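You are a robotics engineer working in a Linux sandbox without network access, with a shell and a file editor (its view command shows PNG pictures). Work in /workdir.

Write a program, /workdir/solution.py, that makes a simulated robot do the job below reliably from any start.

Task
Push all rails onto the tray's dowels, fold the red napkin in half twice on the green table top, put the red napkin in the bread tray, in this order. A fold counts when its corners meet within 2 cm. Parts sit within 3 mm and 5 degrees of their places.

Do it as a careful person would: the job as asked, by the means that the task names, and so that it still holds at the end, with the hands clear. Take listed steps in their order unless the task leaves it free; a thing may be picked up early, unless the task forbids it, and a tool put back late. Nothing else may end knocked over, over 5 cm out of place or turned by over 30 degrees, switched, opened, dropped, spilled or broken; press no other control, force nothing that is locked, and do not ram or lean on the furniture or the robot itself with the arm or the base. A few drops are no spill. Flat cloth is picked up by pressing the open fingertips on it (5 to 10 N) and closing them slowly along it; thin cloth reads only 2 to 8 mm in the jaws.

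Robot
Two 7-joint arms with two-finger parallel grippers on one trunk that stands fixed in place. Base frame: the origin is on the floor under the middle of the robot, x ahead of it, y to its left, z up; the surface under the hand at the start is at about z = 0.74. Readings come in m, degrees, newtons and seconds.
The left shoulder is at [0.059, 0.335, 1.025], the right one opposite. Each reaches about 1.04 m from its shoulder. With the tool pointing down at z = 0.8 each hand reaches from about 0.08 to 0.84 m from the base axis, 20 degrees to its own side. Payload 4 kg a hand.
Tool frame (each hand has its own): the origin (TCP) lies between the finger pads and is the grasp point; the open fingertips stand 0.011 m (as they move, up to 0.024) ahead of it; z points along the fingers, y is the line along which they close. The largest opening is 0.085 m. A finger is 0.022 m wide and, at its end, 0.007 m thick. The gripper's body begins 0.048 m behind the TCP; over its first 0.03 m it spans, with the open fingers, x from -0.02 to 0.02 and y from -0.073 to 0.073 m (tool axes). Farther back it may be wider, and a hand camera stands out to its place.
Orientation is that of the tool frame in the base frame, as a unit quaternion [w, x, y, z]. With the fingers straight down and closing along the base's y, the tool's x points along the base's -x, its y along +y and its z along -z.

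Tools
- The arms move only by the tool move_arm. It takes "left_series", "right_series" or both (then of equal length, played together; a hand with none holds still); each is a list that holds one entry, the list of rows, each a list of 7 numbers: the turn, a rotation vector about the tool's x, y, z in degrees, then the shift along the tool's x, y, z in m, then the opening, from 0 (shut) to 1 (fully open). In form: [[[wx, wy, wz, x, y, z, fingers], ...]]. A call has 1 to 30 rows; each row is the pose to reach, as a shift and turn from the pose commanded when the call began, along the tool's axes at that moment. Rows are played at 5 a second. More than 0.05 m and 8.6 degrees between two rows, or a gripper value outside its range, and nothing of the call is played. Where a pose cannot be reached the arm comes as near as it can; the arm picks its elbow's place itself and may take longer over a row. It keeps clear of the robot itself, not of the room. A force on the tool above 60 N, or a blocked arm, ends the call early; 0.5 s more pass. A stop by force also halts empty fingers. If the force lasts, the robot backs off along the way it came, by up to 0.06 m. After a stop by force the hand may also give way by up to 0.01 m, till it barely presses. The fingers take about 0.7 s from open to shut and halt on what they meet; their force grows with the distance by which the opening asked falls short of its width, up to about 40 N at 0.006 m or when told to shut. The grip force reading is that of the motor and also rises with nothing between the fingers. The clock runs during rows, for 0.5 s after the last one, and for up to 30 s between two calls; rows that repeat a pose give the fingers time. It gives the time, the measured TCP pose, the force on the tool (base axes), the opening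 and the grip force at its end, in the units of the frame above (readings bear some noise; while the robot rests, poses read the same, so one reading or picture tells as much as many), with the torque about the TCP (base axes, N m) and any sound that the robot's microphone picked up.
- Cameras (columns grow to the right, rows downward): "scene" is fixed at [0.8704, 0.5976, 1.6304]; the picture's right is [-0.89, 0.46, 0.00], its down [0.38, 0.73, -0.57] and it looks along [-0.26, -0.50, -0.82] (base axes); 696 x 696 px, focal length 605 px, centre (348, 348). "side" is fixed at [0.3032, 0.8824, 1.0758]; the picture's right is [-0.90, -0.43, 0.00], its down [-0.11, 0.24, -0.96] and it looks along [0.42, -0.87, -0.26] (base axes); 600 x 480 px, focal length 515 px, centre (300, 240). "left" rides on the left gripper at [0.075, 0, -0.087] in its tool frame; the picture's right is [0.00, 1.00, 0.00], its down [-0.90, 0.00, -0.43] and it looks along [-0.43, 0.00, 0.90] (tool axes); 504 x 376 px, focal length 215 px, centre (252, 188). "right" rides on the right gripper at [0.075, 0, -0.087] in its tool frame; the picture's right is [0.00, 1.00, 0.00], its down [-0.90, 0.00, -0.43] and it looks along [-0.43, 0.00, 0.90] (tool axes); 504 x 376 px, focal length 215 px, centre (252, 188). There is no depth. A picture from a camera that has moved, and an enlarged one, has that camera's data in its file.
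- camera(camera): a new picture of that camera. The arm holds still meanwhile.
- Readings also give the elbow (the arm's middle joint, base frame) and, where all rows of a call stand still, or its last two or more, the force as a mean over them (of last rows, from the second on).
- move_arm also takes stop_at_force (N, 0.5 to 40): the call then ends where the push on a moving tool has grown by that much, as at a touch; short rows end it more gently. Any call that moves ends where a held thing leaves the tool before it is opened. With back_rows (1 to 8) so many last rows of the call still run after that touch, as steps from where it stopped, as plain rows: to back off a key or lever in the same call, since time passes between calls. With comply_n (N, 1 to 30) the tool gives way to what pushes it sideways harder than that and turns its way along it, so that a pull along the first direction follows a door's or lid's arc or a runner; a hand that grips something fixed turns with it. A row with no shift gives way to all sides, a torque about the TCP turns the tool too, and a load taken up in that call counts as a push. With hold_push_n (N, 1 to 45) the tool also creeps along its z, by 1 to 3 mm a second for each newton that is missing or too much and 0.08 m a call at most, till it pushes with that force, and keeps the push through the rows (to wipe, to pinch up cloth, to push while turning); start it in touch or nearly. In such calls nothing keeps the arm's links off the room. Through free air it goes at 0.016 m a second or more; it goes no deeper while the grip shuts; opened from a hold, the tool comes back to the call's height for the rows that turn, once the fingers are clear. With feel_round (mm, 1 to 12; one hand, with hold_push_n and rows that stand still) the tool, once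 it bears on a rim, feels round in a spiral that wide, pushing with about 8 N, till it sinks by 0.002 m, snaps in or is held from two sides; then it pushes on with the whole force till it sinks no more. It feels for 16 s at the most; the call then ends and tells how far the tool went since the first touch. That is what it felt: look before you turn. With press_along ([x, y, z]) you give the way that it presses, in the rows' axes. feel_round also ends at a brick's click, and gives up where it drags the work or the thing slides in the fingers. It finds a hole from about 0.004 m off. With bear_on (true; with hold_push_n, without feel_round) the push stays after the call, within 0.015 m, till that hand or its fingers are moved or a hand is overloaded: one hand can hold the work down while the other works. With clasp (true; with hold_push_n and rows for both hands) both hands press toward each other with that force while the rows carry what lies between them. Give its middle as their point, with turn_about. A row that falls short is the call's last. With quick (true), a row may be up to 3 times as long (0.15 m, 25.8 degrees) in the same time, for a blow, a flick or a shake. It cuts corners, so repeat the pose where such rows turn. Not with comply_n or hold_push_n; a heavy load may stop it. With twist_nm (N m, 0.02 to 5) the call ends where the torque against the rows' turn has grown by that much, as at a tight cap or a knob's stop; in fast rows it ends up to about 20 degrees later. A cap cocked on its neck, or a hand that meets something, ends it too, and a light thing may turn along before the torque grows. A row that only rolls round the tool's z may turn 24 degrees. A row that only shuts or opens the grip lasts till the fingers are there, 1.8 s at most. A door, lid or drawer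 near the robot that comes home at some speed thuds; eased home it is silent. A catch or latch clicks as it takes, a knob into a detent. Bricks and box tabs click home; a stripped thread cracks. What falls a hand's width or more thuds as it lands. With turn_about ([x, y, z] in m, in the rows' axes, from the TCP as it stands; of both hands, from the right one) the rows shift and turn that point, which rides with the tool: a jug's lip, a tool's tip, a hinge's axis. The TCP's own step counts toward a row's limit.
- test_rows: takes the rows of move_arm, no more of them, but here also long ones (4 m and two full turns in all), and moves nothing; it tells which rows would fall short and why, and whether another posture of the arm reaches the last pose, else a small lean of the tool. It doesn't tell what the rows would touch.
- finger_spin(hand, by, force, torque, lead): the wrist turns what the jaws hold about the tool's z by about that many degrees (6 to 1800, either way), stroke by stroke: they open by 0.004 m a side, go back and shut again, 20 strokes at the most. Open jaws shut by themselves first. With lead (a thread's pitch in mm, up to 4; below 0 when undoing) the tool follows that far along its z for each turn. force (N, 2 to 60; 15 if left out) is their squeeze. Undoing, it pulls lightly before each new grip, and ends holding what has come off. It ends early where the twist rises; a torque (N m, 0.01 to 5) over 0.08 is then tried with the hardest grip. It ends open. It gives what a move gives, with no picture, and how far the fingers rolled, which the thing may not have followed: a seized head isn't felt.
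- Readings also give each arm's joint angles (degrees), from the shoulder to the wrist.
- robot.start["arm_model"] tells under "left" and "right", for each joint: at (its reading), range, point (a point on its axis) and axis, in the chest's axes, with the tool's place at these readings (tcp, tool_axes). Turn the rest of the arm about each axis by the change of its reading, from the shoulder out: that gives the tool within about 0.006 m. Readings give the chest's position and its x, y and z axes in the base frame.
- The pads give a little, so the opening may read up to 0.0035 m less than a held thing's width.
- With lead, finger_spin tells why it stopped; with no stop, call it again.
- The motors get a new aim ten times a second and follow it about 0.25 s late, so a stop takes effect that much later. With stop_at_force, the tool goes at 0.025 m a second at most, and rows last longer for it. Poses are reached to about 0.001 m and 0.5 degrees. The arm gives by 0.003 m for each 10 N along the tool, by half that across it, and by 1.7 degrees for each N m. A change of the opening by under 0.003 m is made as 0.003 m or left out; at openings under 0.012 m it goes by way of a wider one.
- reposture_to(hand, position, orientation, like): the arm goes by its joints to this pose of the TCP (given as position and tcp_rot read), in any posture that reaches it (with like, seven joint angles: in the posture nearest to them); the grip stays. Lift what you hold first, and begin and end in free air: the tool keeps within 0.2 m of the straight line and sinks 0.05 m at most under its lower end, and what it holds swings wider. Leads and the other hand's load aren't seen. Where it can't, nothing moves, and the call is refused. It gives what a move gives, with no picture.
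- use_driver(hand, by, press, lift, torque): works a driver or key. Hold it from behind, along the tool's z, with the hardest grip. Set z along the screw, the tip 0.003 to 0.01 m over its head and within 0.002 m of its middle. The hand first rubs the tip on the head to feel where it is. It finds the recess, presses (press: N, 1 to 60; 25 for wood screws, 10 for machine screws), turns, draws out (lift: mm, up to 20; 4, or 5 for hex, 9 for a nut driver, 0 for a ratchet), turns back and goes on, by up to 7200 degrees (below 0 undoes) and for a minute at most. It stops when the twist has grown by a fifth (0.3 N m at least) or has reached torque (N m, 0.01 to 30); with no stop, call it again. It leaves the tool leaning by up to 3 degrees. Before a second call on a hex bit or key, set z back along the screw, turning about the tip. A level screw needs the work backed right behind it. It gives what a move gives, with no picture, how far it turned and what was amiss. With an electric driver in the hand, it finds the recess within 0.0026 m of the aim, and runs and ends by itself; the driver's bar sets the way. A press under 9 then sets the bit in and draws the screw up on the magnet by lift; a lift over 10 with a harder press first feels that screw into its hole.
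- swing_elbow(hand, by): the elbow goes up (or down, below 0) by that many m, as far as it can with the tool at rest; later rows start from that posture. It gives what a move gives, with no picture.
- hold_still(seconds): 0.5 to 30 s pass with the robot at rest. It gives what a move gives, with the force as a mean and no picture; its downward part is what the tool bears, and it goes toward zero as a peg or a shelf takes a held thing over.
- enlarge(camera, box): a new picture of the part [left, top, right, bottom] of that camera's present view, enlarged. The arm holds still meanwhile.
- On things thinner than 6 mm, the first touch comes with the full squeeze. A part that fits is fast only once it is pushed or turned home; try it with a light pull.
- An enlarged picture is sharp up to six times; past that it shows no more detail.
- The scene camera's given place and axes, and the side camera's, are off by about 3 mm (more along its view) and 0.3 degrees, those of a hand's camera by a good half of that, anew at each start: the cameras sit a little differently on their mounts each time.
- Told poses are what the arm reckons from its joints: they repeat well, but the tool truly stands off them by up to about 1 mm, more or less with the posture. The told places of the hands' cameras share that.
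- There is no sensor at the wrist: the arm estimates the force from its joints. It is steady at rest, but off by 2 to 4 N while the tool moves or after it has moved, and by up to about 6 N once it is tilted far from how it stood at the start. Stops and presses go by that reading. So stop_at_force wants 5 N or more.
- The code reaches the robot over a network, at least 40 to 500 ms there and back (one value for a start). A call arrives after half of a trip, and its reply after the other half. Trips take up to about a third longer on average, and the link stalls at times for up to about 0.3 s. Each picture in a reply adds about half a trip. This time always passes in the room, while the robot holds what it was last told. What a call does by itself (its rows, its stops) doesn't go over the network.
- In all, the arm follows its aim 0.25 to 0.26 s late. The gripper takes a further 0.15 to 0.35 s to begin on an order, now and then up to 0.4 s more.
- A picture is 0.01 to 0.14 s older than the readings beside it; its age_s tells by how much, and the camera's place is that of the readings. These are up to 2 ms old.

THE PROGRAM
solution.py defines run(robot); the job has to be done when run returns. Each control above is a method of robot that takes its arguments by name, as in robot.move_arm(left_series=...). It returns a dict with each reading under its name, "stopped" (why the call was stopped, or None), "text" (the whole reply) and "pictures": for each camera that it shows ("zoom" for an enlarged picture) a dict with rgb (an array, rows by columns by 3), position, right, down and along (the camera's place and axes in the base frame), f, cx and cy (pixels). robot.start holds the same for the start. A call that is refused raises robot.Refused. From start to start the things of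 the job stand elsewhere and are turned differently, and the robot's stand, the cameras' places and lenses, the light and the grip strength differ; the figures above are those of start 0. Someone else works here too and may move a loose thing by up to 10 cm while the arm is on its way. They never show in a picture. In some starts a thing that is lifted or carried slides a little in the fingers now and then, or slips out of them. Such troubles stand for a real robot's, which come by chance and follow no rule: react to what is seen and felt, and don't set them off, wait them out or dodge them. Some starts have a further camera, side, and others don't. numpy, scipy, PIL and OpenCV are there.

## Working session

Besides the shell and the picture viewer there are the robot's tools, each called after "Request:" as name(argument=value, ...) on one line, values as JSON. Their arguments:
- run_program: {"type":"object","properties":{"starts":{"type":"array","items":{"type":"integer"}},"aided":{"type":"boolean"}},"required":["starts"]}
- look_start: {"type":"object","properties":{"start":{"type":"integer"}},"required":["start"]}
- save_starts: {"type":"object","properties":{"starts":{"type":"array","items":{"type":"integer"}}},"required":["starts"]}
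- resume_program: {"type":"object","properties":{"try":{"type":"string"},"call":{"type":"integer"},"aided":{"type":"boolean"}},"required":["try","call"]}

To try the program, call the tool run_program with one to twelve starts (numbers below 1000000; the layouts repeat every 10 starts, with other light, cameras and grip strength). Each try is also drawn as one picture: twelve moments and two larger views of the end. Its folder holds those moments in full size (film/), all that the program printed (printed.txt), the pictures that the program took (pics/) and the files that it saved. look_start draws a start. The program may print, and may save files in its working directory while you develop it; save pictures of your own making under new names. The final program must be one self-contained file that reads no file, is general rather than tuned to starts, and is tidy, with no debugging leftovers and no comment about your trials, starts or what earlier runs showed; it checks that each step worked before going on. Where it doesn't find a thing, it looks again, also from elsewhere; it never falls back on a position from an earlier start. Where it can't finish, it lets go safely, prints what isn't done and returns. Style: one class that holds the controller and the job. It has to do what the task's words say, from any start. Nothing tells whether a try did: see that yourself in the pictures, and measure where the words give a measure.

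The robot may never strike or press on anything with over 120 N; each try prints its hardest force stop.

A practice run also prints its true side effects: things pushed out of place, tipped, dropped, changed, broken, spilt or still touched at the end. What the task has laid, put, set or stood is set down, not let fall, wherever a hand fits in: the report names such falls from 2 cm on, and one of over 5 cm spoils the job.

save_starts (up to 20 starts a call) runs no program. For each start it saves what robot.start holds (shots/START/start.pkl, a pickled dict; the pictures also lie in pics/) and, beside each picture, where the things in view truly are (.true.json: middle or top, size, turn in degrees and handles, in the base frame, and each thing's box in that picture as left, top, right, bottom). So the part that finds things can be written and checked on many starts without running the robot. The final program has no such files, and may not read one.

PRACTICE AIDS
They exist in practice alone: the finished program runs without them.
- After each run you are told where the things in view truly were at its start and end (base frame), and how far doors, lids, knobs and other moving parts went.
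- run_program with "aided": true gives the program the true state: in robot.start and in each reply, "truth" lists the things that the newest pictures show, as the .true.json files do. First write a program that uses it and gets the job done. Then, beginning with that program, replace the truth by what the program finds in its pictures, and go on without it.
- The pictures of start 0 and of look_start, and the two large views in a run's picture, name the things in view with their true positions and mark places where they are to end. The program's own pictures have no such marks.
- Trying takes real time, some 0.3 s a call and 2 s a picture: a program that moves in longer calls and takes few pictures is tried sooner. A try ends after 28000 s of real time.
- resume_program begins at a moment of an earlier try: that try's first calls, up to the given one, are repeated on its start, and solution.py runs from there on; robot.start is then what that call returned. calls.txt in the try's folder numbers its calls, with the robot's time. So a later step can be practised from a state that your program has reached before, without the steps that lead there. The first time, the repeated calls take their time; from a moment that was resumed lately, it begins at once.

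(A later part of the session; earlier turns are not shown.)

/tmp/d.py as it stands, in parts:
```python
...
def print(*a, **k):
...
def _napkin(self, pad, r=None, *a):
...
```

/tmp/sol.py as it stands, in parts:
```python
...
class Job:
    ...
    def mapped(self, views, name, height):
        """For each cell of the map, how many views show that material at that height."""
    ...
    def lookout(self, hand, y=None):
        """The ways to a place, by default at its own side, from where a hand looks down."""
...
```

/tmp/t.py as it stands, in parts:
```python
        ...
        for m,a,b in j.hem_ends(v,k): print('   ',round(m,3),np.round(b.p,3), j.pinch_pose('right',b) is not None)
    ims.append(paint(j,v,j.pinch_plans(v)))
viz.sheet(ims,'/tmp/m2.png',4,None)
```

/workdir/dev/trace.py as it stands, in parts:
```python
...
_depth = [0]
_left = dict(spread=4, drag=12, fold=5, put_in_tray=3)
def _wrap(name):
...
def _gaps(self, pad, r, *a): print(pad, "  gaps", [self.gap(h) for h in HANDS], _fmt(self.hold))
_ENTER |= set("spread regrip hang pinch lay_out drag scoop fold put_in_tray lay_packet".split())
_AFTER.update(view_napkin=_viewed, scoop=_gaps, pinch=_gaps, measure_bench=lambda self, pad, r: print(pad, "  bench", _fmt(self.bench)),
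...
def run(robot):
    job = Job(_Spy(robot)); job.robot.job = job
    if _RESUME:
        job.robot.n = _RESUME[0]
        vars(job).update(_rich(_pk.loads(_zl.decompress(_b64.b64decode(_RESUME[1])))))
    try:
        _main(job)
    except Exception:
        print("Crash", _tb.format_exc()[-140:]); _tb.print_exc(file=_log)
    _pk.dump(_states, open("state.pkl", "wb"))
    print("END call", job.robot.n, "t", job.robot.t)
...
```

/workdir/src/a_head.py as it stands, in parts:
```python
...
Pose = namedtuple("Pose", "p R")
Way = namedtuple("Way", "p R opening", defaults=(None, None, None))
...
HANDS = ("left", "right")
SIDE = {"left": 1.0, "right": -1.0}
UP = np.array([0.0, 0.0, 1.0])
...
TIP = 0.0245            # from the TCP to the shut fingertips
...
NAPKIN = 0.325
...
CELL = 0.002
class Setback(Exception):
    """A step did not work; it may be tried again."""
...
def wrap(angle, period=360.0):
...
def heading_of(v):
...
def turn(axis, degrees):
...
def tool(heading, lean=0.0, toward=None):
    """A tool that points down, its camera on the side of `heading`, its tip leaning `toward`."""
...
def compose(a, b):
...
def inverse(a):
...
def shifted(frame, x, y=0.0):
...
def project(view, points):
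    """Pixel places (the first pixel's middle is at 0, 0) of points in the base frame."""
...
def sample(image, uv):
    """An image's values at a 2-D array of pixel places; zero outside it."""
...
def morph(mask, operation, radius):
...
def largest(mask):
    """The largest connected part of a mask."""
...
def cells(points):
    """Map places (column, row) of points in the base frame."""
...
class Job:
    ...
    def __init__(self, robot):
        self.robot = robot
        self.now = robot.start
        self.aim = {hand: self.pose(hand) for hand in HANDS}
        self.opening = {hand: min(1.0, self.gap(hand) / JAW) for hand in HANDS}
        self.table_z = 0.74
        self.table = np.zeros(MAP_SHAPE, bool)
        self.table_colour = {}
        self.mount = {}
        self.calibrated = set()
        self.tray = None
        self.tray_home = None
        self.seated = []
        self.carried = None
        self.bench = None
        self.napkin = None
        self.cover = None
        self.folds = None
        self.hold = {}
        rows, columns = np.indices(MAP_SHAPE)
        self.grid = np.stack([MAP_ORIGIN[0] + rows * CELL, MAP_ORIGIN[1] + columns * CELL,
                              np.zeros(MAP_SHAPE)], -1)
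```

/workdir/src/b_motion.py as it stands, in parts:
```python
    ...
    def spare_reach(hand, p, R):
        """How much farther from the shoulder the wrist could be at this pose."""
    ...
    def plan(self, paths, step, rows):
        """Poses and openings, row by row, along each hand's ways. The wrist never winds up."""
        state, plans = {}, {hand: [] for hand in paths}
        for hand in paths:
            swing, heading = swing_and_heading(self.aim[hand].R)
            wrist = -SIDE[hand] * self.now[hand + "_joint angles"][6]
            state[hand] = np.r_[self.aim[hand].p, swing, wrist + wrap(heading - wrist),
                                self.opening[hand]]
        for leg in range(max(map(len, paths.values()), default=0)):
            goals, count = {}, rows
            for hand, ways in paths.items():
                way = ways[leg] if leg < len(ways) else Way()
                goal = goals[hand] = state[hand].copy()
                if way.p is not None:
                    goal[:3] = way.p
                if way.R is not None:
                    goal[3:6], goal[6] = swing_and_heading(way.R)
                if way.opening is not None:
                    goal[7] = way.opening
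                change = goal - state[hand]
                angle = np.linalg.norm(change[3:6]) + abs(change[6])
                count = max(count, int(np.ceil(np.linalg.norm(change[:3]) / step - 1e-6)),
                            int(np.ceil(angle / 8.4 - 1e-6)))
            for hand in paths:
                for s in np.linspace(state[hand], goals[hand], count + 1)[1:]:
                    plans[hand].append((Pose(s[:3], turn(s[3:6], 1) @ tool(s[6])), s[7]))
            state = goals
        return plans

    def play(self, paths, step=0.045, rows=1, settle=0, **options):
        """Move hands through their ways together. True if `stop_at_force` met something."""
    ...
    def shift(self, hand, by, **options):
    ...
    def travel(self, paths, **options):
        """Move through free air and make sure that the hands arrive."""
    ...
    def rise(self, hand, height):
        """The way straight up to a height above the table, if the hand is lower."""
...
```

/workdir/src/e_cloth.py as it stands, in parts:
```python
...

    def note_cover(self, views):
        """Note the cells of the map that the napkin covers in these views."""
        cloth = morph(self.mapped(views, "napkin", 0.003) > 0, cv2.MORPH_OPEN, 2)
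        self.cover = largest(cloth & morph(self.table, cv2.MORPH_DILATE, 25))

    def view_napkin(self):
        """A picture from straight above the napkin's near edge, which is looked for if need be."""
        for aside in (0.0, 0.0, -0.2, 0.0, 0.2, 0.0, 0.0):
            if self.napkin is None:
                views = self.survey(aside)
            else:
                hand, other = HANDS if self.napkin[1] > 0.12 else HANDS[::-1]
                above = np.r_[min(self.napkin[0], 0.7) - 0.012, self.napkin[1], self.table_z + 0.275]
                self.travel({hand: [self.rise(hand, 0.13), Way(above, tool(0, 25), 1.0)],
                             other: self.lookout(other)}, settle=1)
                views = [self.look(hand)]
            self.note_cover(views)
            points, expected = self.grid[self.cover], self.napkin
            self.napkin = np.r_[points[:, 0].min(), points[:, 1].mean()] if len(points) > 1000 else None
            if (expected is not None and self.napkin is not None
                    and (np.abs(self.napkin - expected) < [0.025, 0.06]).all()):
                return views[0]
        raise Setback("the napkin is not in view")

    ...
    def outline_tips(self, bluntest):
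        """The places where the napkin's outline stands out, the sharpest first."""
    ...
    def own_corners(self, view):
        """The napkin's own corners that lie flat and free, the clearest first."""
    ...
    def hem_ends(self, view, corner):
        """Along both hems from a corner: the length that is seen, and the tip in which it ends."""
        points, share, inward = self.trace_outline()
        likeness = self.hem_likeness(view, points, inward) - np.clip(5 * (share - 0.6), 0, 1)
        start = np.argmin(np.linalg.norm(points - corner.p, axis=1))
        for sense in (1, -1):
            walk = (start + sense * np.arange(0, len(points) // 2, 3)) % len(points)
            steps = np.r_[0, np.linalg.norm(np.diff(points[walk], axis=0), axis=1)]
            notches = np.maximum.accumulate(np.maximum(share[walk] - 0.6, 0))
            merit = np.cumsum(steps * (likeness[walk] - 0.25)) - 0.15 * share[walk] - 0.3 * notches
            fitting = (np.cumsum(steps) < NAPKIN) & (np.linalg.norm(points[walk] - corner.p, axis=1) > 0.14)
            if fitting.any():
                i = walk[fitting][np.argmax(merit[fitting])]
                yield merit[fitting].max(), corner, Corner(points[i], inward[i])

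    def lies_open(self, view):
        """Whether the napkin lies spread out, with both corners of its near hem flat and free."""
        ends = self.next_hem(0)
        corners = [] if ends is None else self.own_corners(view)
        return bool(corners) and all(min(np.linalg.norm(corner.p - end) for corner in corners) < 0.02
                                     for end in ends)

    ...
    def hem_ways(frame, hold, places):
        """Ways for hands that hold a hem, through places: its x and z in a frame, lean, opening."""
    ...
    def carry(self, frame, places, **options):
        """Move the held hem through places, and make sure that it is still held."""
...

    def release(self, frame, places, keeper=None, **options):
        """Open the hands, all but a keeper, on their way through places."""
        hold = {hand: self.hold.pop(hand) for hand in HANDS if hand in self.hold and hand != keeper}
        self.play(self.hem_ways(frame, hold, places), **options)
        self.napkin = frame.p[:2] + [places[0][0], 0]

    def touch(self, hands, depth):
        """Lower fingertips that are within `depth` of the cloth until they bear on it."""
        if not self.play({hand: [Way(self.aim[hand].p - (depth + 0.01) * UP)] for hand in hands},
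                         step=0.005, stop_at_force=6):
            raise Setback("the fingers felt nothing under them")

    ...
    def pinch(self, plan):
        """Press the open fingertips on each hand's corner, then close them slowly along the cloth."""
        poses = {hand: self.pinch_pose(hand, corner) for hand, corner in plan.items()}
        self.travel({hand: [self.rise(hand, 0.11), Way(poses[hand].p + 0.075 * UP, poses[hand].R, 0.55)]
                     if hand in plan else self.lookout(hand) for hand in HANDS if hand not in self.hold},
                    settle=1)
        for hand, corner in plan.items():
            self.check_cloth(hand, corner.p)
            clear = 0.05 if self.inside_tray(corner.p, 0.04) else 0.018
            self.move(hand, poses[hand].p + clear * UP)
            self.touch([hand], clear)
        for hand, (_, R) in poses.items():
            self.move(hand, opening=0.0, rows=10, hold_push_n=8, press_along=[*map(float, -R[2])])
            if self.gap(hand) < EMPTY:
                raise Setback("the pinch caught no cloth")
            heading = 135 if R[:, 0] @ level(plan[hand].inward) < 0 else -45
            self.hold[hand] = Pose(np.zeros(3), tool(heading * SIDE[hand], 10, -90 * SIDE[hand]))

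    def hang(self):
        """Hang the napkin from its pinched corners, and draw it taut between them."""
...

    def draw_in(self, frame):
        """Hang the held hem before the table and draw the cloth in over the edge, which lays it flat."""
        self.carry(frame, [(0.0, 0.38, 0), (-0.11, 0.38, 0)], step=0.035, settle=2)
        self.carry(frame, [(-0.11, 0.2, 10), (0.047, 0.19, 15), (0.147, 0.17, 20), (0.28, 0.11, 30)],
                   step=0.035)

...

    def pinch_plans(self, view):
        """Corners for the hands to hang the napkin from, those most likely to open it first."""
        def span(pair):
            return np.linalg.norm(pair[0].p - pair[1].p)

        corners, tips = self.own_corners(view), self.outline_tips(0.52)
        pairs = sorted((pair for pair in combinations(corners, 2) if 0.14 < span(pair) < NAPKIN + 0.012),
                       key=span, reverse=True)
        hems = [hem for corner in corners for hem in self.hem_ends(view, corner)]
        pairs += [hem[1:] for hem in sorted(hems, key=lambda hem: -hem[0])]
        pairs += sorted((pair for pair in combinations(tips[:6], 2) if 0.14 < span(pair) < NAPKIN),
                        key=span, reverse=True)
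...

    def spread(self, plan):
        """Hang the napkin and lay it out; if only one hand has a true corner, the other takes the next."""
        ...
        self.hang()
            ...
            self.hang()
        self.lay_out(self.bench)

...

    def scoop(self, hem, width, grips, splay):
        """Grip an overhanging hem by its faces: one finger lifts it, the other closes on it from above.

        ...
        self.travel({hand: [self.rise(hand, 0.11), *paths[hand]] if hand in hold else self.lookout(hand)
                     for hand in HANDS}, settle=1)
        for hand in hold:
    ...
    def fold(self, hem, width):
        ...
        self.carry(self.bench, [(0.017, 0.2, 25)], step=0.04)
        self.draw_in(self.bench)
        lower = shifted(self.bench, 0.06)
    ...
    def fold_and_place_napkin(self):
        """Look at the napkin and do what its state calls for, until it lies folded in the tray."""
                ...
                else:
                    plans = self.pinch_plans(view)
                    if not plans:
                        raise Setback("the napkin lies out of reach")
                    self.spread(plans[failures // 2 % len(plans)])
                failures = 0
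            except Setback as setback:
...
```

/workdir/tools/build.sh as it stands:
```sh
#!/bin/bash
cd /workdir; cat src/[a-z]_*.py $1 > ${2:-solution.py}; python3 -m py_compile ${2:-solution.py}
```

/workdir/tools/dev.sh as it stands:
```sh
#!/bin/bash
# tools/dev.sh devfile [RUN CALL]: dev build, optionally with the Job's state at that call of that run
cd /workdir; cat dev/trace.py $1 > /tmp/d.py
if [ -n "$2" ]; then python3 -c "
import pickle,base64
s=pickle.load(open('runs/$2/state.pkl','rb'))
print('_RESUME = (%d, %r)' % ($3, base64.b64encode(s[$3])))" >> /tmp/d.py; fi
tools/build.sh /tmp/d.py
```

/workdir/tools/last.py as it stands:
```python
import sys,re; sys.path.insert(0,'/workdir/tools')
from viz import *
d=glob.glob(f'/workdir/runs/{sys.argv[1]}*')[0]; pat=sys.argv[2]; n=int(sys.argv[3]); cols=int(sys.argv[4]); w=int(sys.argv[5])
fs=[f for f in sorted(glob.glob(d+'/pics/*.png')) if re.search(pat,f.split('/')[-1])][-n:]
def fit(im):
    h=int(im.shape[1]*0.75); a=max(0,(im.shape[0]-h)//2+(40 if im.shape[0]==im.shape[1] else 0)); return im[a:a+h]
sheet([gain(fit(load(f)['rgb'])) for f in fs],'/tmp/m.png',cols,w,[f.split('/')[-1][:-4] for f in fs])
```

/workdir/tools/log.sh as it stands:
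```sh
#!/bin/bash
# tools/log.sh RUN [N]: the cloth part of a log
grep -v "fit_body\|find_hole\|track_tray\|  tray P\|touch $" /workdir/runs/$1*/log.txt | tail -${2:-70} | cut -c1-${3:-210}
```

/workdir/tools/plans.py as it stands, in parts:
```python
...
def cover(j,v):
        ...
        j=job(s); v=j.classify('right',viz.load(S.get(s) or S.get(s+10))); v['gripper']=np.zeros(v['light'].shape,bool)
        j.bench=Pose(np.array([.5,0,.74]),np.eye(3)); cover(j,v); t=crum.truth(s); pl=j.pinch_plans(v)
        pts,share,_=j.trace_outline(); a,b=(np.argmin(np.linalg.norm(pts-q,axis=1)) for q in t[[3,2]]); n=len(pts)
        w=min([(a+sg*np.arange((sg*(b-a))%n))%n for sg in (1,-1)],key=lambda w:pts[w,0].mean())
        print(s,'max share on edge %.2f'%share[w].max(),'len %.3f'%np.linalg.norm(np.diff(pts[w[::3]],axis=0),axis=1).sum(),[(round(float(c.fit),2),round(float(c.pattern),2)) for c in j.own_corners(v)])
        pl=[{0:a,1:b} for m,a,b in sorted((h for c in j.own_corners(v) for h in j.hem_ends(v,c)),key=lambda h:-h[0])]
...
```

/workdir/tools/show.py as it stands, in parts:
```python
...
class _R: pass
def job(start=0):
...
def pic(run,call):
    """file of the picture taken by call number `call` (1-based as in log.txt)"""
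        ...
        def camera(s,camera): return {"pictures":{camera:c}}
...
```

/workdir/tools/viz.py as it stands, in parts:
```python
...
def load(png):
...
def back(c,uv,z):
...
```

View /tmp/m.png

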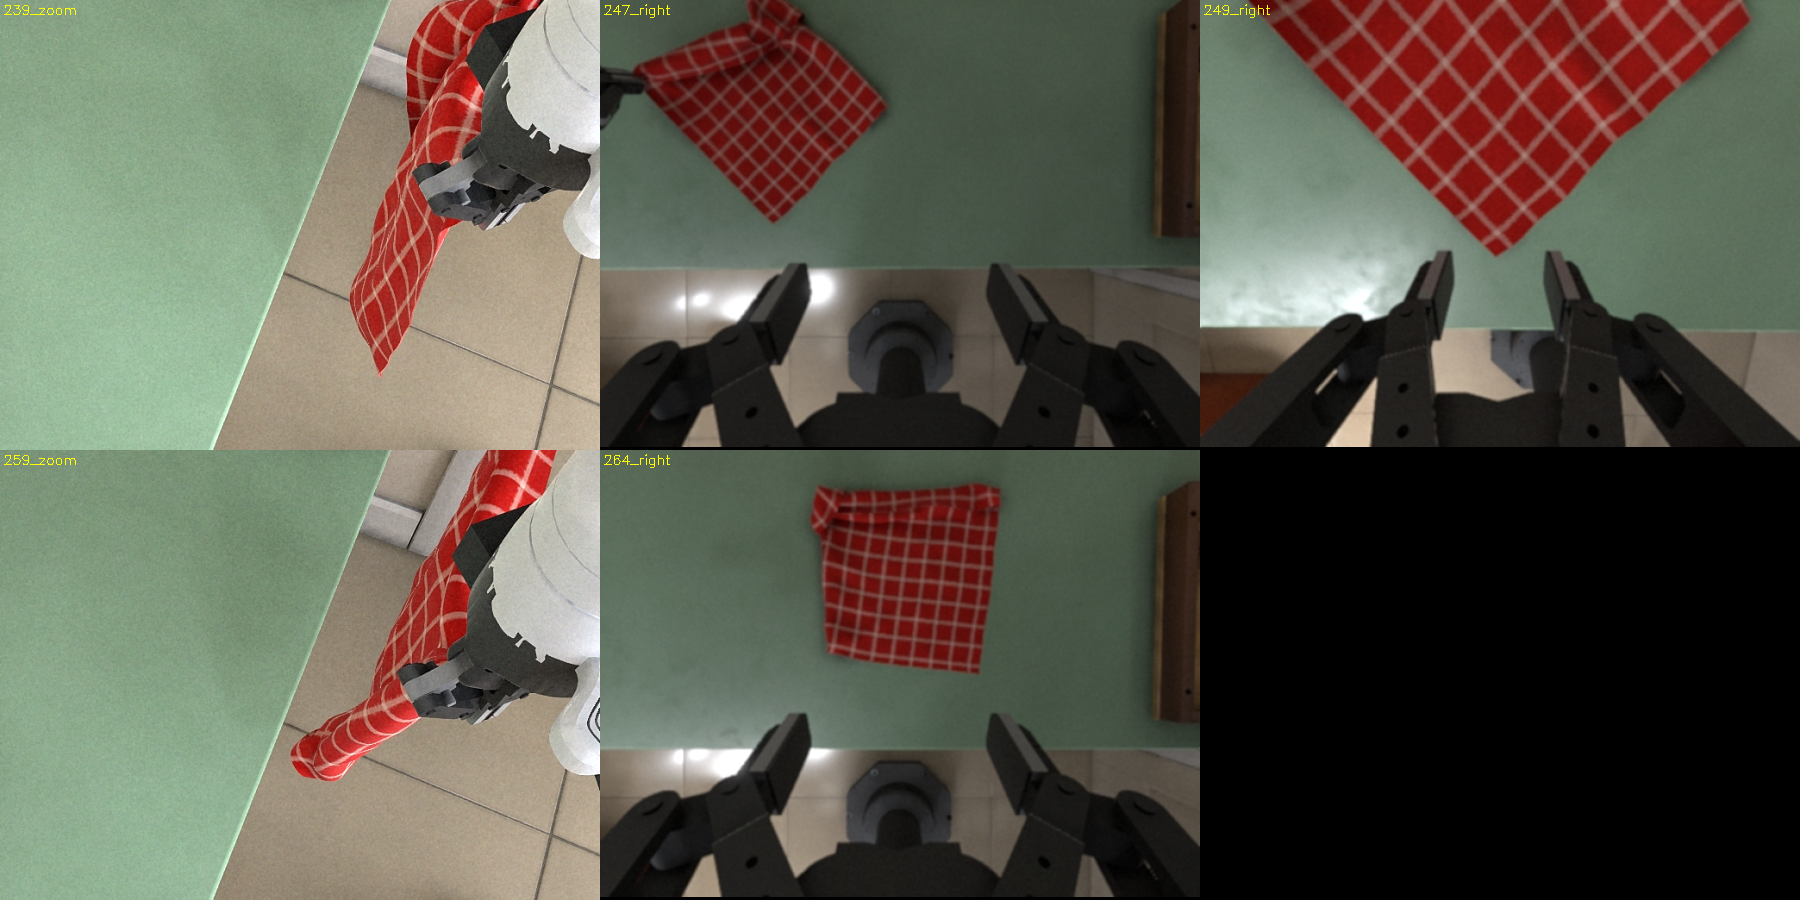

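```bash
cd /workdir
cp -r src /tmp/src_046
cat > dev/x3.py <<'E'
exec(open("/workdir/dev/x2.py").read().split("_carry =")[0]) if False else None
_cams = {}
def _zoom(job, cam="scene", at=(0.55, 0.0, 0.74), r=0.3):
    c = _cams.get(cam) or _cams.setdefault(cam, job.robot.camera(camera=cam)["pictures"][cam])
    u = project({k: np.asarray(v) for k, v in c.items()}, np.array(at)); H, W = np.shape(c["rgb"])[:2]
    h = c["f"] * r / np.linalg.norm(np.array(c["position"]) - at)
    job.robot.enlarge(camera=cam, box=[int(max(0, u[0] - h)), int(max(0, u[1] - 0.75 * h)), int(min(W - 1, u[0] + h)), int(min(H - 1, u[1] + 0.75 * h))])
def _show(job, say):
    _zoom(job); _napkin(job, "  " + say)
def _opener(self, corner, side):
    frame = Pose(np.r_[corner.p[:2], self.table_z], turn(UP, corner.inward - 45 * side))
    near, far = HANDS[side > 0], HANDS[side < 0]
    presses = {near: np.array([0.04, 0.04 * side, 0]), far: np.array([0.19, 0.17 * side, 0])}
    R = tool(0, 25)
    self.travel({h: [self.rise(h, 0.1), Way(frame.p + frame.R @ presses[h] + 0.08 * UP - TIP * R[:, 2], R, 0.0), Way(frame.p + frame.R @ presses[h] + 0.025 * UP - TIP * R[:, 2])] for h in HANDS})
    for h in HANDS: self.touch([h], 0.025)
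    z = {h: self.aim[h].p[2] - 0.002 for h in HANDS}
    print("forces", [self.now[h + "_ft_force"] for h in HANDS], z)
    def go(steps):
        paths = {h: [Way(np.r_[self.aim[h].p[:2], z[h]])] for h in HANDS}
        for x, y, a in steps:
            for h in HANDS:
                p = self.bench.p + self.bench.R @ ([x, y * side, 0] + turn(UP, a * side) @ (presses[h] - presses[far])) - TIP * R[:, 2]
                paths[h].append(Way(np.r_[p[:2], z[h]]))
        self.play(paths, step=0.02, settle=2)
        print("forces", [self.now[h + "_ft_force"] for h in HANDS])
    go([(0.24, 0.08, 20), (0.17, 0.1, 40), (0.12, 0.11, 60)]); _show(self, "turned")
    go([(0.025, 0.11, 60)]); _show(self, "over")
    go([(0.22, 0.11, 60)]); _show(self, "back")
    go([(0.25, 0.09, 40), (0.26, 0.06, 20), (0.25, 0.02, 0)])
    self.play({h: [Way(self.aim[h].p + 0.07 * UP)] for h in HANDS})
    self.napkin = self.bench.p[:2] + [0.06, 0]
def _main(job):
    view = job.view_napkin()
    c = min(job.own_corners(view), key=lambda c: c.p[0])
    _opener(job, c, np.sign(c.inward))
    job.lies_open(job.view_napkin())
E
tools/dev.sh dev/x3.py 046_start34 225 2>&1 | tail -1 || true; python3 -c "
import pickle; print(sorted(pickle.load(open('/workdir/runs/046_start34/state.pkl','rb')))[-3:])"
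```

```text
KeyError: 225
[222, 223, 224]
```

```bash
cd /workdir && sed -i 's/^    _pk.dump(_states/    _states[job.robot.n] = _snap(job); _pk.dump(_states/' dev/trace.py && sed -i 1d dev/x3.py && tools/dev.sh dev/x3.py 046_start34 224
```

```text
(no output)
```

Request:
resume_program(try="046_start34", call=224, aided=true)

```text
start 34: the program ran to its end; ended at 406 s after 2 calls; force stops 0; side effects: none; picture: runs/047_start34/film.png
truly, at the start (base frame, m): short tray rail middle [0.707, -0.051, 0.755], turned -1.0 degrees; short tray rail middle [0.811, 0.026, 0.755], turned 6.0 degrees; short tray rail middle [0.693, 0.123, 0.755], turned -167.0 degrees; long tray rail middle [0.71, 0.189, 0.755], turned 0.0 degrees; long tray rail middle [0.777, 0.321, 0.755], turned 2.0 degrees; red napkin middle [0.634, -0.218, 0.755], its own corners [[0.674, -0.182, 0.741], [0.724, -0.252, 0.76], [0.641, -0.31, 0.741], [0.537, -0.122, 0.742]], 36% lying open; green table top top [0.77, -0.18, 0.74], turned -90.0 degrees; bread tray inside top [0.675, -0.515, 0.752], turned -90.0 degrees; bread tray middle [0.71, -0.515, 0.758], turned -90.0 degrees
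truly, at the end (base frame, m): short tray rail middle [0.866, -0.521, 0.767], turned -91.0 degrees; short tray rail middle [0.555, -0.516, 0.767], turned -91.0 degrees; short tray rail middle [0.795, -0.52, 0.767], turned 89.0 degrees; long tray rail middle [0.712, -0.393, 0.767], turned -1.0 degrees; long tray rail middle [0.708, -0.645, 0.767], turned -1.0 degrees; red napkin middle [0.781, 0.006, 0.745], its own corners [[0.853, -0.143, 0.762], [0.615, -0.121, 0.741], [0.667, 0.026, 0.741], [0.819, 0.12, 0.747]], 62% lying open; green table top top [0.77, -0.18, 0.74], turned -90.0 degrees; bread tray inside top [0.675, -0.518, 0.752], turned -91.0 degrees
Crash  far = HANDS[side > 0], HANDS[side < 0]
                ~~~~~^^^^^^^^^^
TypeError: tuple indices must be integers or slices,
END call 226 t 405.2
```

```bash
cd /workdir; tools/log.sh 047 40 200; python3 tools/last.py 047 "right|left|zoom" 5 3 600
```

```text
< view_napkin = view [call 226 cpu 0.1]
   sides [0.2771 0.2805] fill 0.84 folds None
   napkin [[853,-143,762],[615,-121,741],[667,26,741],[819,120,747]] open 0.62 pairs [155 178 239 252 265 315]
< own_corners = (([ 0.617 -0.119  0.742], 37.8230, 0.9159, 0.84426826)) [call 226 cpu 0.1]
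Crash  far = HANDS[side > 0], HANDS[side < 0]
                ~~~~~^^^^^^^^^^
TypeError: tuple indices must be integers or slices, not numpy.bool

Traceback (most recent call last):
  File "solution.py", line 1703, in run
    _main(job)
    ~~~~~^^^^^
  File "solution.py", line 1745, in _main
    _opener(job, c, np.sign(c.inward))
    ~~~~~~~^^^^^^^^^^^^^^^^^^^^^^^^^^^
  File "solution.py", line 1721, in _opener
    near, far = HANDS[side > 0], HANDS[side < 0]
                ~~~~~^^^^^^^^^^
TypeError: tuple indices must be integers or slices, not numpy.bool
END call 226 t 405.2
```

View /tmp/m.png

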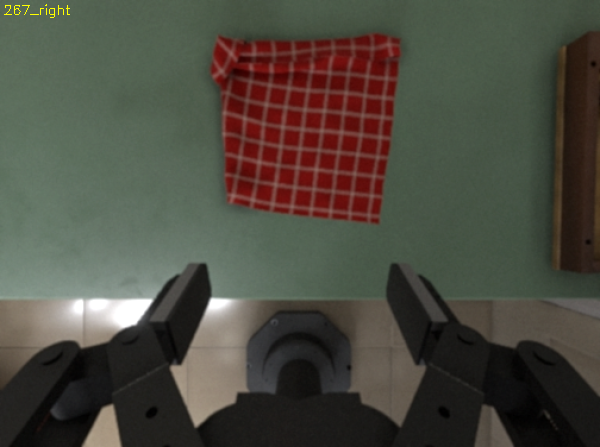

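```bash
cd /workdir && sed -i 's/_opener(job, c, np.sign(c.inward))/_opener(job, c, float(np.sign(c.inward)))/' dev/x3.py && tools/dev.sh dev/x3.py 046_start34 224
```

```text
(no output)
```

Request:
resume_program(try="046_start34", call=224, aided=true)

```text
start 34: the program ran to its end; ended at 435 s after 16 calls; force stops 0; side effects: none; picture: runs/048_start34/film.png
truly, at the start (base frame, m): short tray rail middle [0.707, -0.051, 0.755], turned -1.0 degrees; short tray rail middle [0.811, 0.026, 0.755], turned 6.0 degrees; short tray rail middle [0.693, 0.123, 0.755], turned -167.0 degrees; long tray rail middle [0.71, 0.189, 0.755], turned 0.0 degrees; long tray rail middle [0.777, 0.321, 0.755], turned 2.0 degrees; red napkin middle [0.634, -0.218, 0.755], its own corners [[0.674, -0.182, 0.741], [0.724, -0.252, 0.76], [0.641, -0.31, 0.741], [0.537, -0.122, 0.742]], 36% lying open; green table top top [0.77, -0.18, 0.74], turned -90.0 degrees; bread tray inside top [0.675, -0.515, 0.752], turned -90.0 degrees; bread tray middle [0.71, -0.515, 0.758], turned -90.0 degrees
truly, at the end (base frame, m): short tray rail middle [0.866, -0.521, 0.767], turned -91.0 degrees; short tray rail middle [0.555, -0.516, 0.767], turned -91.0 degrees; short tray rail middle [0.795, -0.52, 0.767], turned 89.0 degrees; long tray rail middle [0.712, -0.393, 0.767], turned -1.0 degrees; long tray rail middle [0.708, -0.645, 0.767], turned -1.0 degrees; red napkin middle [0.703, 0.006, 0.744], its own corners [[0.805, -0.135, 0.755], [0.563, -0.155, 0.741], [0.555, 0.162, 0.741], [0.713, 0.101, 0.744]], 69% lying open; green table top top [0.77, -0.18, 0.74], turned -90.0 degrees; bread tray inside top [0.675, -0.518, 0.752], turned -91.0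 degrees
END call 240 t 433.8
```

```bash
cd /workdir; tools/log.sh 048 40 200; python3 tools/last.py 048 "right|left|zoom" 4 4 480
```

```text
< view_napkin = view [call 226 cpu 0.1]
   sides [0.278 0.278] fill 0.84 folds None
   napkin [[853,-143,762],[615,-121,741],[667,26,741],[819,120,747]] open 0.62 pairs [155 178 239 252 265 315]
< own_corners = (([ 0.617 -0.119  0.742], 39.0197, 0.8777, 0.84069955)) [call 226 cpu 0.1]
forces [[1.1, 0.0, -0.6], [1.7, 0.8, 3.0]] {'left': np.float64(0.7653), 'right': np.float64(0.7655)}
forces [[2.2, -0.5, 2.7], [-0.8, 0.5, 5.2]]
  turned   napkin [[765,20,756],[650,-135,746],[564,-8,741],[563,168,752]] open 0.56 pairs [153 176 193 203 250 315]
forces [[1.6, -0.9, 4.1], [2.7, 0.0, 6.5]]
  over   napkin [[680,41,756],[558,-134,750],[544,51,610],[459,158,732]] open 0.48 pairs [183 199 213 232 251 308]
forces [[-0.9, -1.2, 4.9], [-0.1, -0.8, 4.3]]
  back   napkin [[876,60,756],[753,-138,741],[495,50,741],[636,137,748]] open 0.69 pairs [165 233 252 298 319 381]
forces [[1.4, -0.1, 6.3], [4.8, 1.0, 4.4]]
< view_napkin = view [call 240 cpu 0.1]
   sides [0.2785 0.3094] fill 0.82 folds None
   napkin [[805,-135,755],[563,-155,741],[555,162,741],[713,101,744]] open 0.69 pairs [169 243 253 296 317 388]
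< lies_open = False [call 240 cpu 0.0]
END call 240 t 433.8
```

View /tmp/m.png

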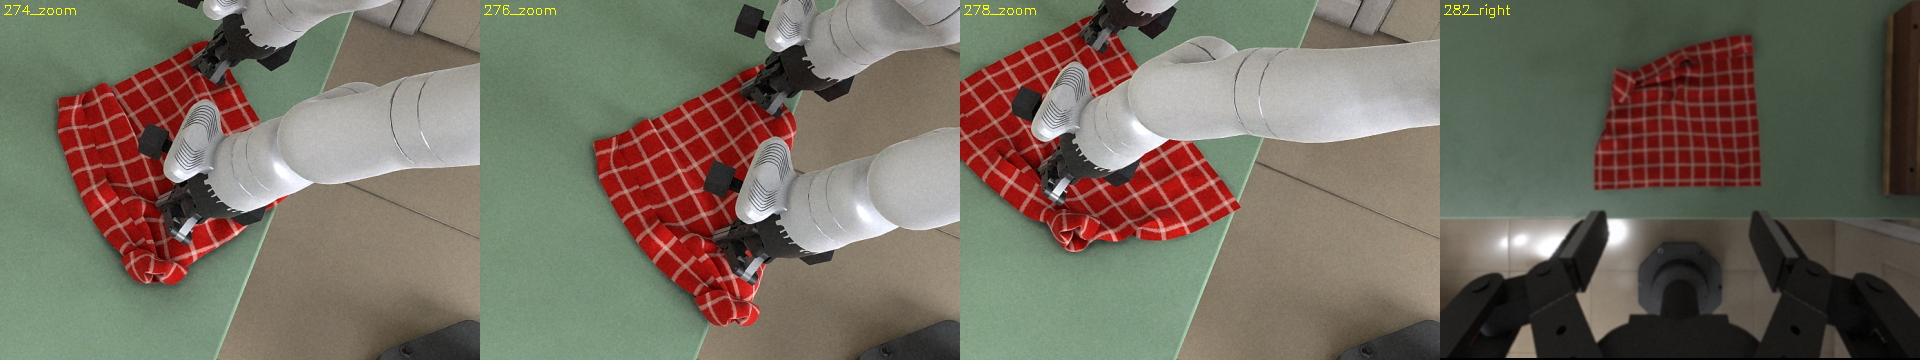

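```bash
cd /workdir && python3 - <<'E'
p='src/e_cloth.py'; s=open(p).read()
def rep(a,b):
    global s
    assert s.count(a)==1,(s.count(a),a); s=s.replace(a,b)
def cut(a,b,new=''):
    global s
    i=s.index(a); j=s.index(b,i); s=s[:i]+new+s[j:]
cut('    def note_cover','    def view_napkin')
rep('''            self.note_cover(views)
''','''            cloth = morph(self.mapped(views, "napkin", 0.003) > 0, cv2.MORPH_OPEN, 2)
            self.cover = largest(cloth & morph(self.table, cv2.MORPH_DILATE, 25))
''')
rep('''"""A picture from straight above the napkin's near edge, which is looked for if need be."""''','''"""A picture from straight above the napkin's near edge; notes the cells that it covers."""''')
rep('''    def release(self, frame, places, keeper=None, **options):
        """Open the hands, all but a keeper, on their way through places."""
        hold = {hand: self.hold.pop(hand) for hand in HANDS if hand in self.hold and hand != keeper}
        self.play(self.hem_ways(frame, hold, places), **options)
''','''    def release(self, frame, places, **options):
        paths, self.hold = self.hem_ways(frame, self.hold, places), {}
        self.play(paths, **options)
''')
rep('''for hand in HANDS if hand not in self.hold},
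                    settle=1)''','''for hand in HANDS}, settle=1)''')
cut('    def draw_in','    def pinch_plans','''    def draw_in(self):
        """Hang the held hem before the table and draw the cloth in over the edge, which lays it flat."""
        self.carry(self.bench, [(0.0, 0.38, 0), (-0.11, 0.38, 0)], step=0.035, settle=2)
        self.carry(self.bench, [(-0.11, 0.2, 10), (0.047, 0.19, 15), (0.147, 0.17, 20), (0.28, 0.11, 30)],
                   step=0.035)

    def lay_out(self):
        """Lay the hanging napkin out at full length and let go of it."""
        x, lean = (0.32, 30) if len(self.hold) == 2 else (0.37, 40)
        self.draw_in()
        self.carry(self.bench, [(x, 0.02, lean)], step=0.03)
        self.release(self.bench, [(x, 0.02, lean, 0.5), (x - 0.02, 0.1, lean)], rows=3)
        self.napkin = self.bench.p[:2] + [0.1, 0]

''')
rep('self.draw_in(self.bench)','self.draw_in()')
s=s.replace('self.lay_out(self.bench)','self.lay_out()')
rep('''    def pinch_plans(self, view):''','''    def pinch_plans(self, view, corners):''')
rep('''        corners, tips = self.own_corners(view), self.outline_tips(0.52)
''','''        tips = self.outline_tips(0.52)
''')
cut('    def spread(self','    def scoop(self','''    def press(self, places, R, opening):
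        """Set each hand's fingertips down on its place on the napkin."""
        self.travel({hand: [self.rise(hand, 0.1), Way(places[hand] + 0.08 * UP, R, opening),
                            Way(places[hand] + 0.045 * UP)]
                     if hand in places else self.lookout(hand) for hand in HANDS})
        for hand in places:
            self.touch([hand], 0.03)

    def slide(self, paths):
        """Slide the pressing fingertips level through ways, and lift them off."""
        for hand, ways in paths.items():
            z = self.aim[hand].p[2] - 0.002
            ways[:] = [Way(np.r_[p[:2], z], R) for p, R, _ in (Way(self.aim[hand].p), *ways)]
        self.play(paths, step=0.015, settle=1)
        self.play({hand: [Way(self.aim[hand].p + 0.07 * UP)] for hand in paths})

    def drag(self, hem, x):
        """Press on the napkin and slide it until its hem lies along the table's edge, x inside it."""
        goal = shifted(self.bench, x)
        angle = wrap(heading_of(goal.R[:, 0]) - heading_of(hem.R[:, 0]))
        if self.folds == 0:
            places, opening = {hand: shifted(hem, 0.06, 0.12 * SIDE[hand]).p for hand in HANDS}, 0.5
        else:
            ahead = 0.06 if x < 0 else NAPKIN / 2 / self.folds
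            places, opening = {HANDS[int(hem.p[1] < 0.03)]: shifted(hem, ahead).p}, 1.0
        R = tool(-angle / 2, 10)
        self.press(places, R, opening)
        parts = np.linspace(0, angle, int(abs(angle) / 8) + 2)[int(self.folds == 0):]
        self.slide({hand: [Way(compose(goal, compose(inverse(hem), self.aim[hand])).p, turn(UP, part) @ R)
                           for part in parts] for hand in places})
        self.napkin = goal.p[:2]

    def drape(self, corner):
        """Slide the side opposite a flat near corner over the table's edge, where it falls open, and back.

        False if the hands cannot press on the napkin as it lies.
        """
        side, R = -1 if corner.inward < 0 else 1, tool(0, 25)
        frame = Pose(np.r_[corner.p[:2], self.table_z], turn(UP, corner.inward - 45 * side))
        near, far, apart = HANDS[side > 0], HANDS[side < 0], np.array([0.15, 0.13 * side, 0])
        spots = {near: shifted(frame, 0.04, 0.04 * side).p, far: shifted(frame, 0.19, 0.17 * side).p}
        places = {hand: spot - TIP * R[:, 2] * [1, 1, 0] for hand, spot in spots.items()}
        if (sample(self.cover, cells([list(spots.values())])).min() < 1
                or self.spare_reach(far, places[far] + 0.08 * UP, R) < 0):
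            return False
        self.press(places, R, 0.0)
        paths = {near: [], far: []}
        for x, y, angle in DRAPE:
            p = shifted(self.bench, x, 0.03 + y * side).p
            paths[far].append(Way(p))
            paths[near].append(Way(p - self.bench.R @ turn(UP, angle * side) @ apart))
        self.slide(paths)
        self.napkin = self.bench.p[:2] + [0.06, 0.03]
        return True

    def open_up(self, view, failures):
        """One step toward a napkin that lies open: drape a side that is folded in, or hang it anew."""
        corners = self.own_corners(view)
        near = [corner for corner in corners if corner.pattern > 0.6 and 15 < abs(wrap(corner.inward)) < 75]
        self.draped = len(near) == 1 and self.half_open() and not self.draped and self.drape(*near)
        if not self.draped:
            plans = self.pinch_plans(view, corners)
            if not plans:
                raise Setback("the napkin lies out of reach")
            self.pinch(plans[failures // 2 % len(plans)])
            self.hang()
            self.lay_out()

''')
rep('''                    plans = self.pinch_plans(view)
                    if not plans:
                        raise Setback("the napkin lies out of reach")
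                    self.spread(plans[failures // 2 % len(plans)])
''','''                    self.open_up(view, failures)
''')
rep('''            fitting = (np.cumsum''','''            if self.half_open():
                merit -= np.abs((points[walk] - corner.p) @ turn(UP, corner.inward - 45))[:, :2].min(1)
            fitting = (np.cumsum''')
rep('''    def lies_open(self''','''    def half_open(self):
        return self.cover.sum() * CELL ** 2 > 0.42 * NAPKIN ** 2

    def lies_open(self''')
rep('''    def touch(self, hands, depth):
        """Lower fingertips that are within `depth` of the cloth until they bear on it."""
        if not self.play({hand: [Way(self.aim[hand].p - (depth + 0.01) * UP)] for hand in hands},
                         step=0.005, stop_at_force=6):''','''    def touch(self, hand, depth):
        """Lower fingertips that are within `depth` of the cloth until they bear on it."""
        if not self.shift(hand, -(depth + 0.01) * UP, step=0.005, stop_at_force=6):''')
s=s.replace('self.touch([hand]','self.touch(hand')
open(p,'w').write(s)
p='src/a_head.py'; s=open(p).read()
rep('''EMPTY = ''','''DRAPE = (               # x and y of the far hand, and the napkin's turn, out over the edge and back
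    (0.23, 0.08, 20), (0.16, 0.1, 40), (0.11, 0.11, 60), (0.015, 0.11, 60), (0.015, 0.11, 60),
    (0.21, 0.11, 60), (0.24, 0.09, 40), (0.25, 0.06, 20), (0.25, 0.02, 0),
)
EMPTY = ''')
rep('''        self.folds = None
''','''        self.draped = False
        self.folds = None
''')
open(p,'w').write(s)
p='src/b_motion.py'; s=open(p).read()
rep("for leg in range(max(map(len, paths.values()), default=0)):","for leg in range(max(map(len, paths.values()))):")
open(p,'w').write(s)
p='dev/trace.py'; s=open(p).read()
rep('"spread regrip hang pinch lay_out drag','"open_up drape hang pinch lay_out drag')
rep('_left = dict(spread=4,','_left = dict(open_up=6,')
open(p,'w').write(s)
E
sed -i 's/spread=4/open_up=6/' dev/full.py; sed -i 's/j.pinch_plans(v)/j.pinch_plans(v,j.own_corners(v))/' tools/plans.py /tmp/t.py
cat > dev/x2.py <<'E'
_left.update(open_up=5, drag=0)
def _main(job):
    job.fold_and_place_napkin()
E
sed -i "s/('041_start29',283)\]/('041_start29',283),('043_start34',203),('043_start34',224),('043_start34',246),('046_start34',225)]/" /tmp/t.py; tools/build.sh "" /tmp/sol.py; python3 /tmp/t.py >/dev/null; tools/dev.sh dev/x2.py 043_start34 202
```

```text
Traceback (most recent call last):
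  File "/tmp/t.py", line 7, in <module>
    j.cover=at(run,call).cover
            ~~^^^^^^^^^^
  File "/workdir/tools/show.py", line 20, in at
    j=job(0); vars(j).update(sol._rich(pickle.loads(zlib.decompress(pickle.load(open(f'/workdir/runs/{run}/state.pkl','rb'))[call])))); return j
                                                                    ~~~~~~~~~~~~~~~~~~~~~~~~~~~~~~~~~~~~~~~~~~~~~~~~~~~~~~~~^^^^^^
KeyError: 225
```

View /tmp/m2.png

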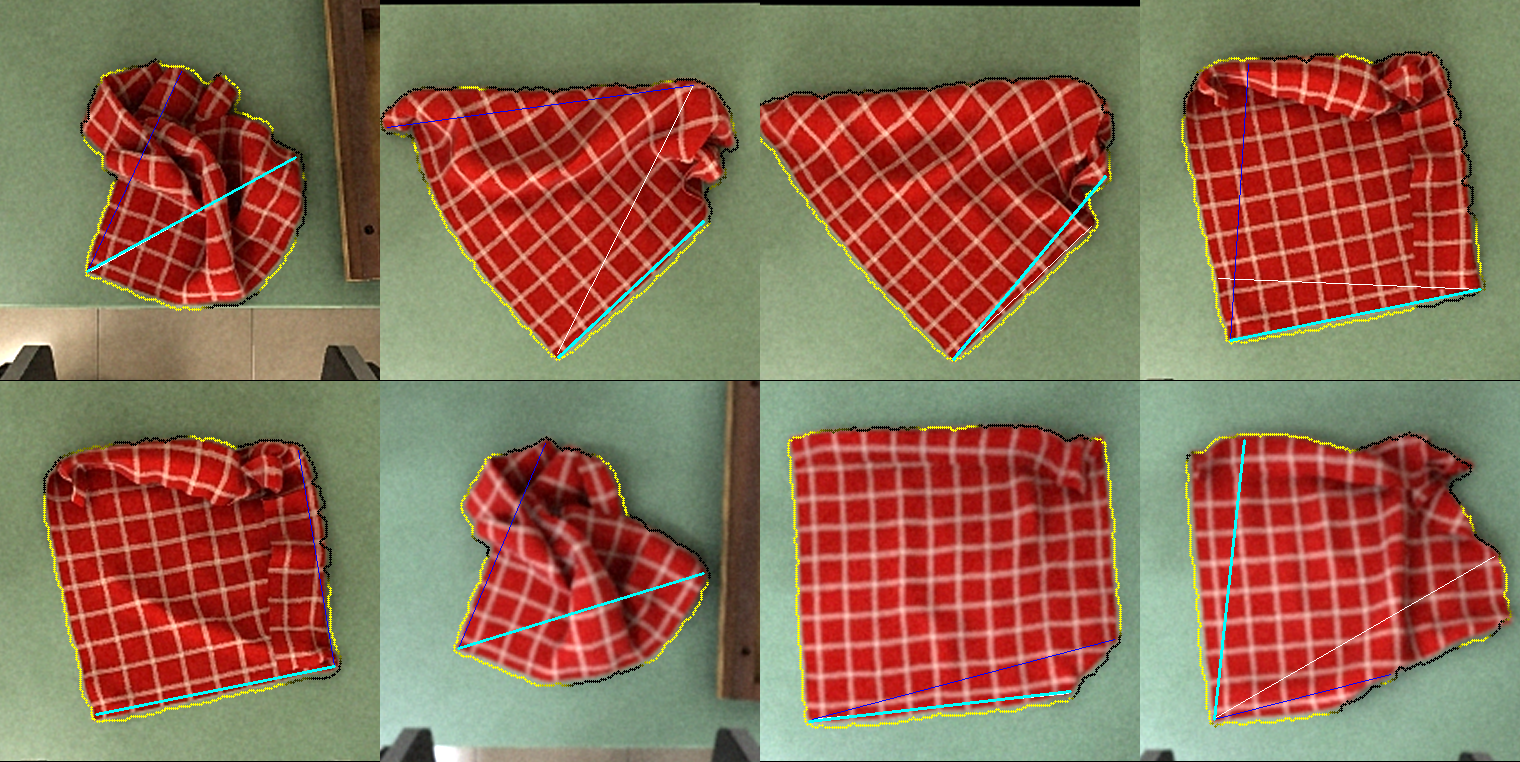

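```bash
cd /workdir && sed -i "s/,('046_start34',225)//; s/    ims.append/    print('area',j.cover.sum()*CELL**2\/NAPKIN**2); ims.append/" /tmp/t.py && python3 /tmp/t.py | grep -v "^  " | cut -c1-150; sed -i "s/print(s,'max share/print(s,'area %.2f'%(j.cover.sum()*CELL**2\/NAPKIN**2),'max share/" tools/plans.py; python3 tools/plans.py $(python3 -c "
import sys; sys.path.insert(0,'tools')
from show import *
print(pic('041_start24',243))") | cut -c1-12 | tr '\n' ' '
```

```text
041_start24 243 [(array([ 0.538, -0.122,  0.742]), np.float64(0.89), 0.89)]
area 0.3581349112426035
041_start24 265 [(array([0.626, 0.001, 0.742]), np.float64(0.9), 0.9)]
area 0.5377136094674556
041_start24 280 [(array([ 0.627, -0.016,  0.742]), np.float64(0.91), 0.89)]
area 0.5654343195266271
041_start24 301 [(array([0.6  , 0.078, 0.742]), np.float64(0.82), 0.89), (array([ 0.651, -0.172,  0.742]), np.float64(0.92), 0.47)]
area 0.62356449704142
041_start24 313 []
area 0.5997065088757395
041_start29 230 [(array([ 0.601, -0.023,  0.742]), np.float64(0.93), 0.85)]
area 0.36650414201183423
041_start29 251 [(array([0.6  , 0.129, 0.742]), np.float64(0.89), 0.85)]
area 0.7891692307692307
041_start29 283 [(array([0.589, 0.098, 0.742]), np.float64(0.91), 0.82)]
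area 0.6397349112426034
043_start34 203 [(array([0.621, 0.054, 0.742]), np.float64(0.88), 0.85)]
area 0.48886153846153835
043_start34 224 [(array([ 0.851, -0.202,  0.742]), np.float64(0.83), 0.48)]
area 0.43531360946745556
043_start34 246 [(array([0.68 , 0.071, 0.742]), np.float64(0.96), 0.84)]
area 0.3610887573964497
0 area 0.31  1 area 0.30  2 area 0.38  3 area 0.30  4 area 0.36  5 area 0.30  6 area 0.31  7 area 0.33  8 area 0.31  9 area 0.37  
```

Request:
resume_program(try="043_start34", call=202, aided=true)

```text
start 34: the program ran to its end; ended at 456 s after 42 calls; force stops 0; side effects: none; picture: runs/049_start34/film.png
truly, at the start (base frame, m): short tray rail middle [0.707, -0.051, 0.755], turned -1.0 degrees; short tray rail middle [0.811, 0.026, 0.755], turned 6.0 degrees; short tray rail middle [0.693, 0.123, 0.755], turned -167.0 degrees; long tray rail middle [0.71, 0.189, 0.755], turned 0.0 degrees; long tray rail middle [0.777, 0.321, 0.755], turned 2.0 degrees; red napkin middle [0.634, -0.218, 0.755], its own corners [[0.674, -0.182, 0.741], [0.724, -0.252, 0.76], [0.641, -0.31, 0.741], [0.537, -0.122, 0.742]], 36% lying open; green table top top [0.77, -0.18, 0.74], turned -90.0 degrees; bread tray inside top [0.675, -0.515, 0.752], turned -90.0 degrees; bread tray middle [0.71, -0.515, 0.758], turned -90.0 degrees
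truly, at the end (base frame, m): short tray rail middle [0.866, -0.521, 0.767], turned -91.0 degrees; short tray rail middle [0.555, -0.516, 0.767], turned -91.0 degrees; short tray rail middle [0.795, -0.52, 0.767], turned 89.0 degrees; long tray rail middle [0.712, -0.393, 0.767], turned -1.0 degrees; long tray rail middle [0.708, -0.645, 0.767], turned -1.0 degrees; red napkin middle [0.706, 0.049, 0.745], its own corners [[0.576, 0.184, 0.741], [0.55, 0.003, 0.741], [0.702, -0.095, 0.741], [0.78, 0.181, 0.742]], 53% lying open; green table top top [0.77, -0.18, 0.74], turned -90.0 degrees; bread tray inside top [0.675, -0.518, 0.752], turned -91.0 degrees
Once more: the fingers felt nothing under them
Once more: the fingers felt nothing under them
Once more: the fingers felt nothing under them
Crash  RuntimeError("dev limit on " + name)
                        ^^^^^^^^^^^^^^^^^^^^^^^^^^^^^^^^^^^^^^^^^^
RuntimeError: dev l
END call 244 t 455.5
```

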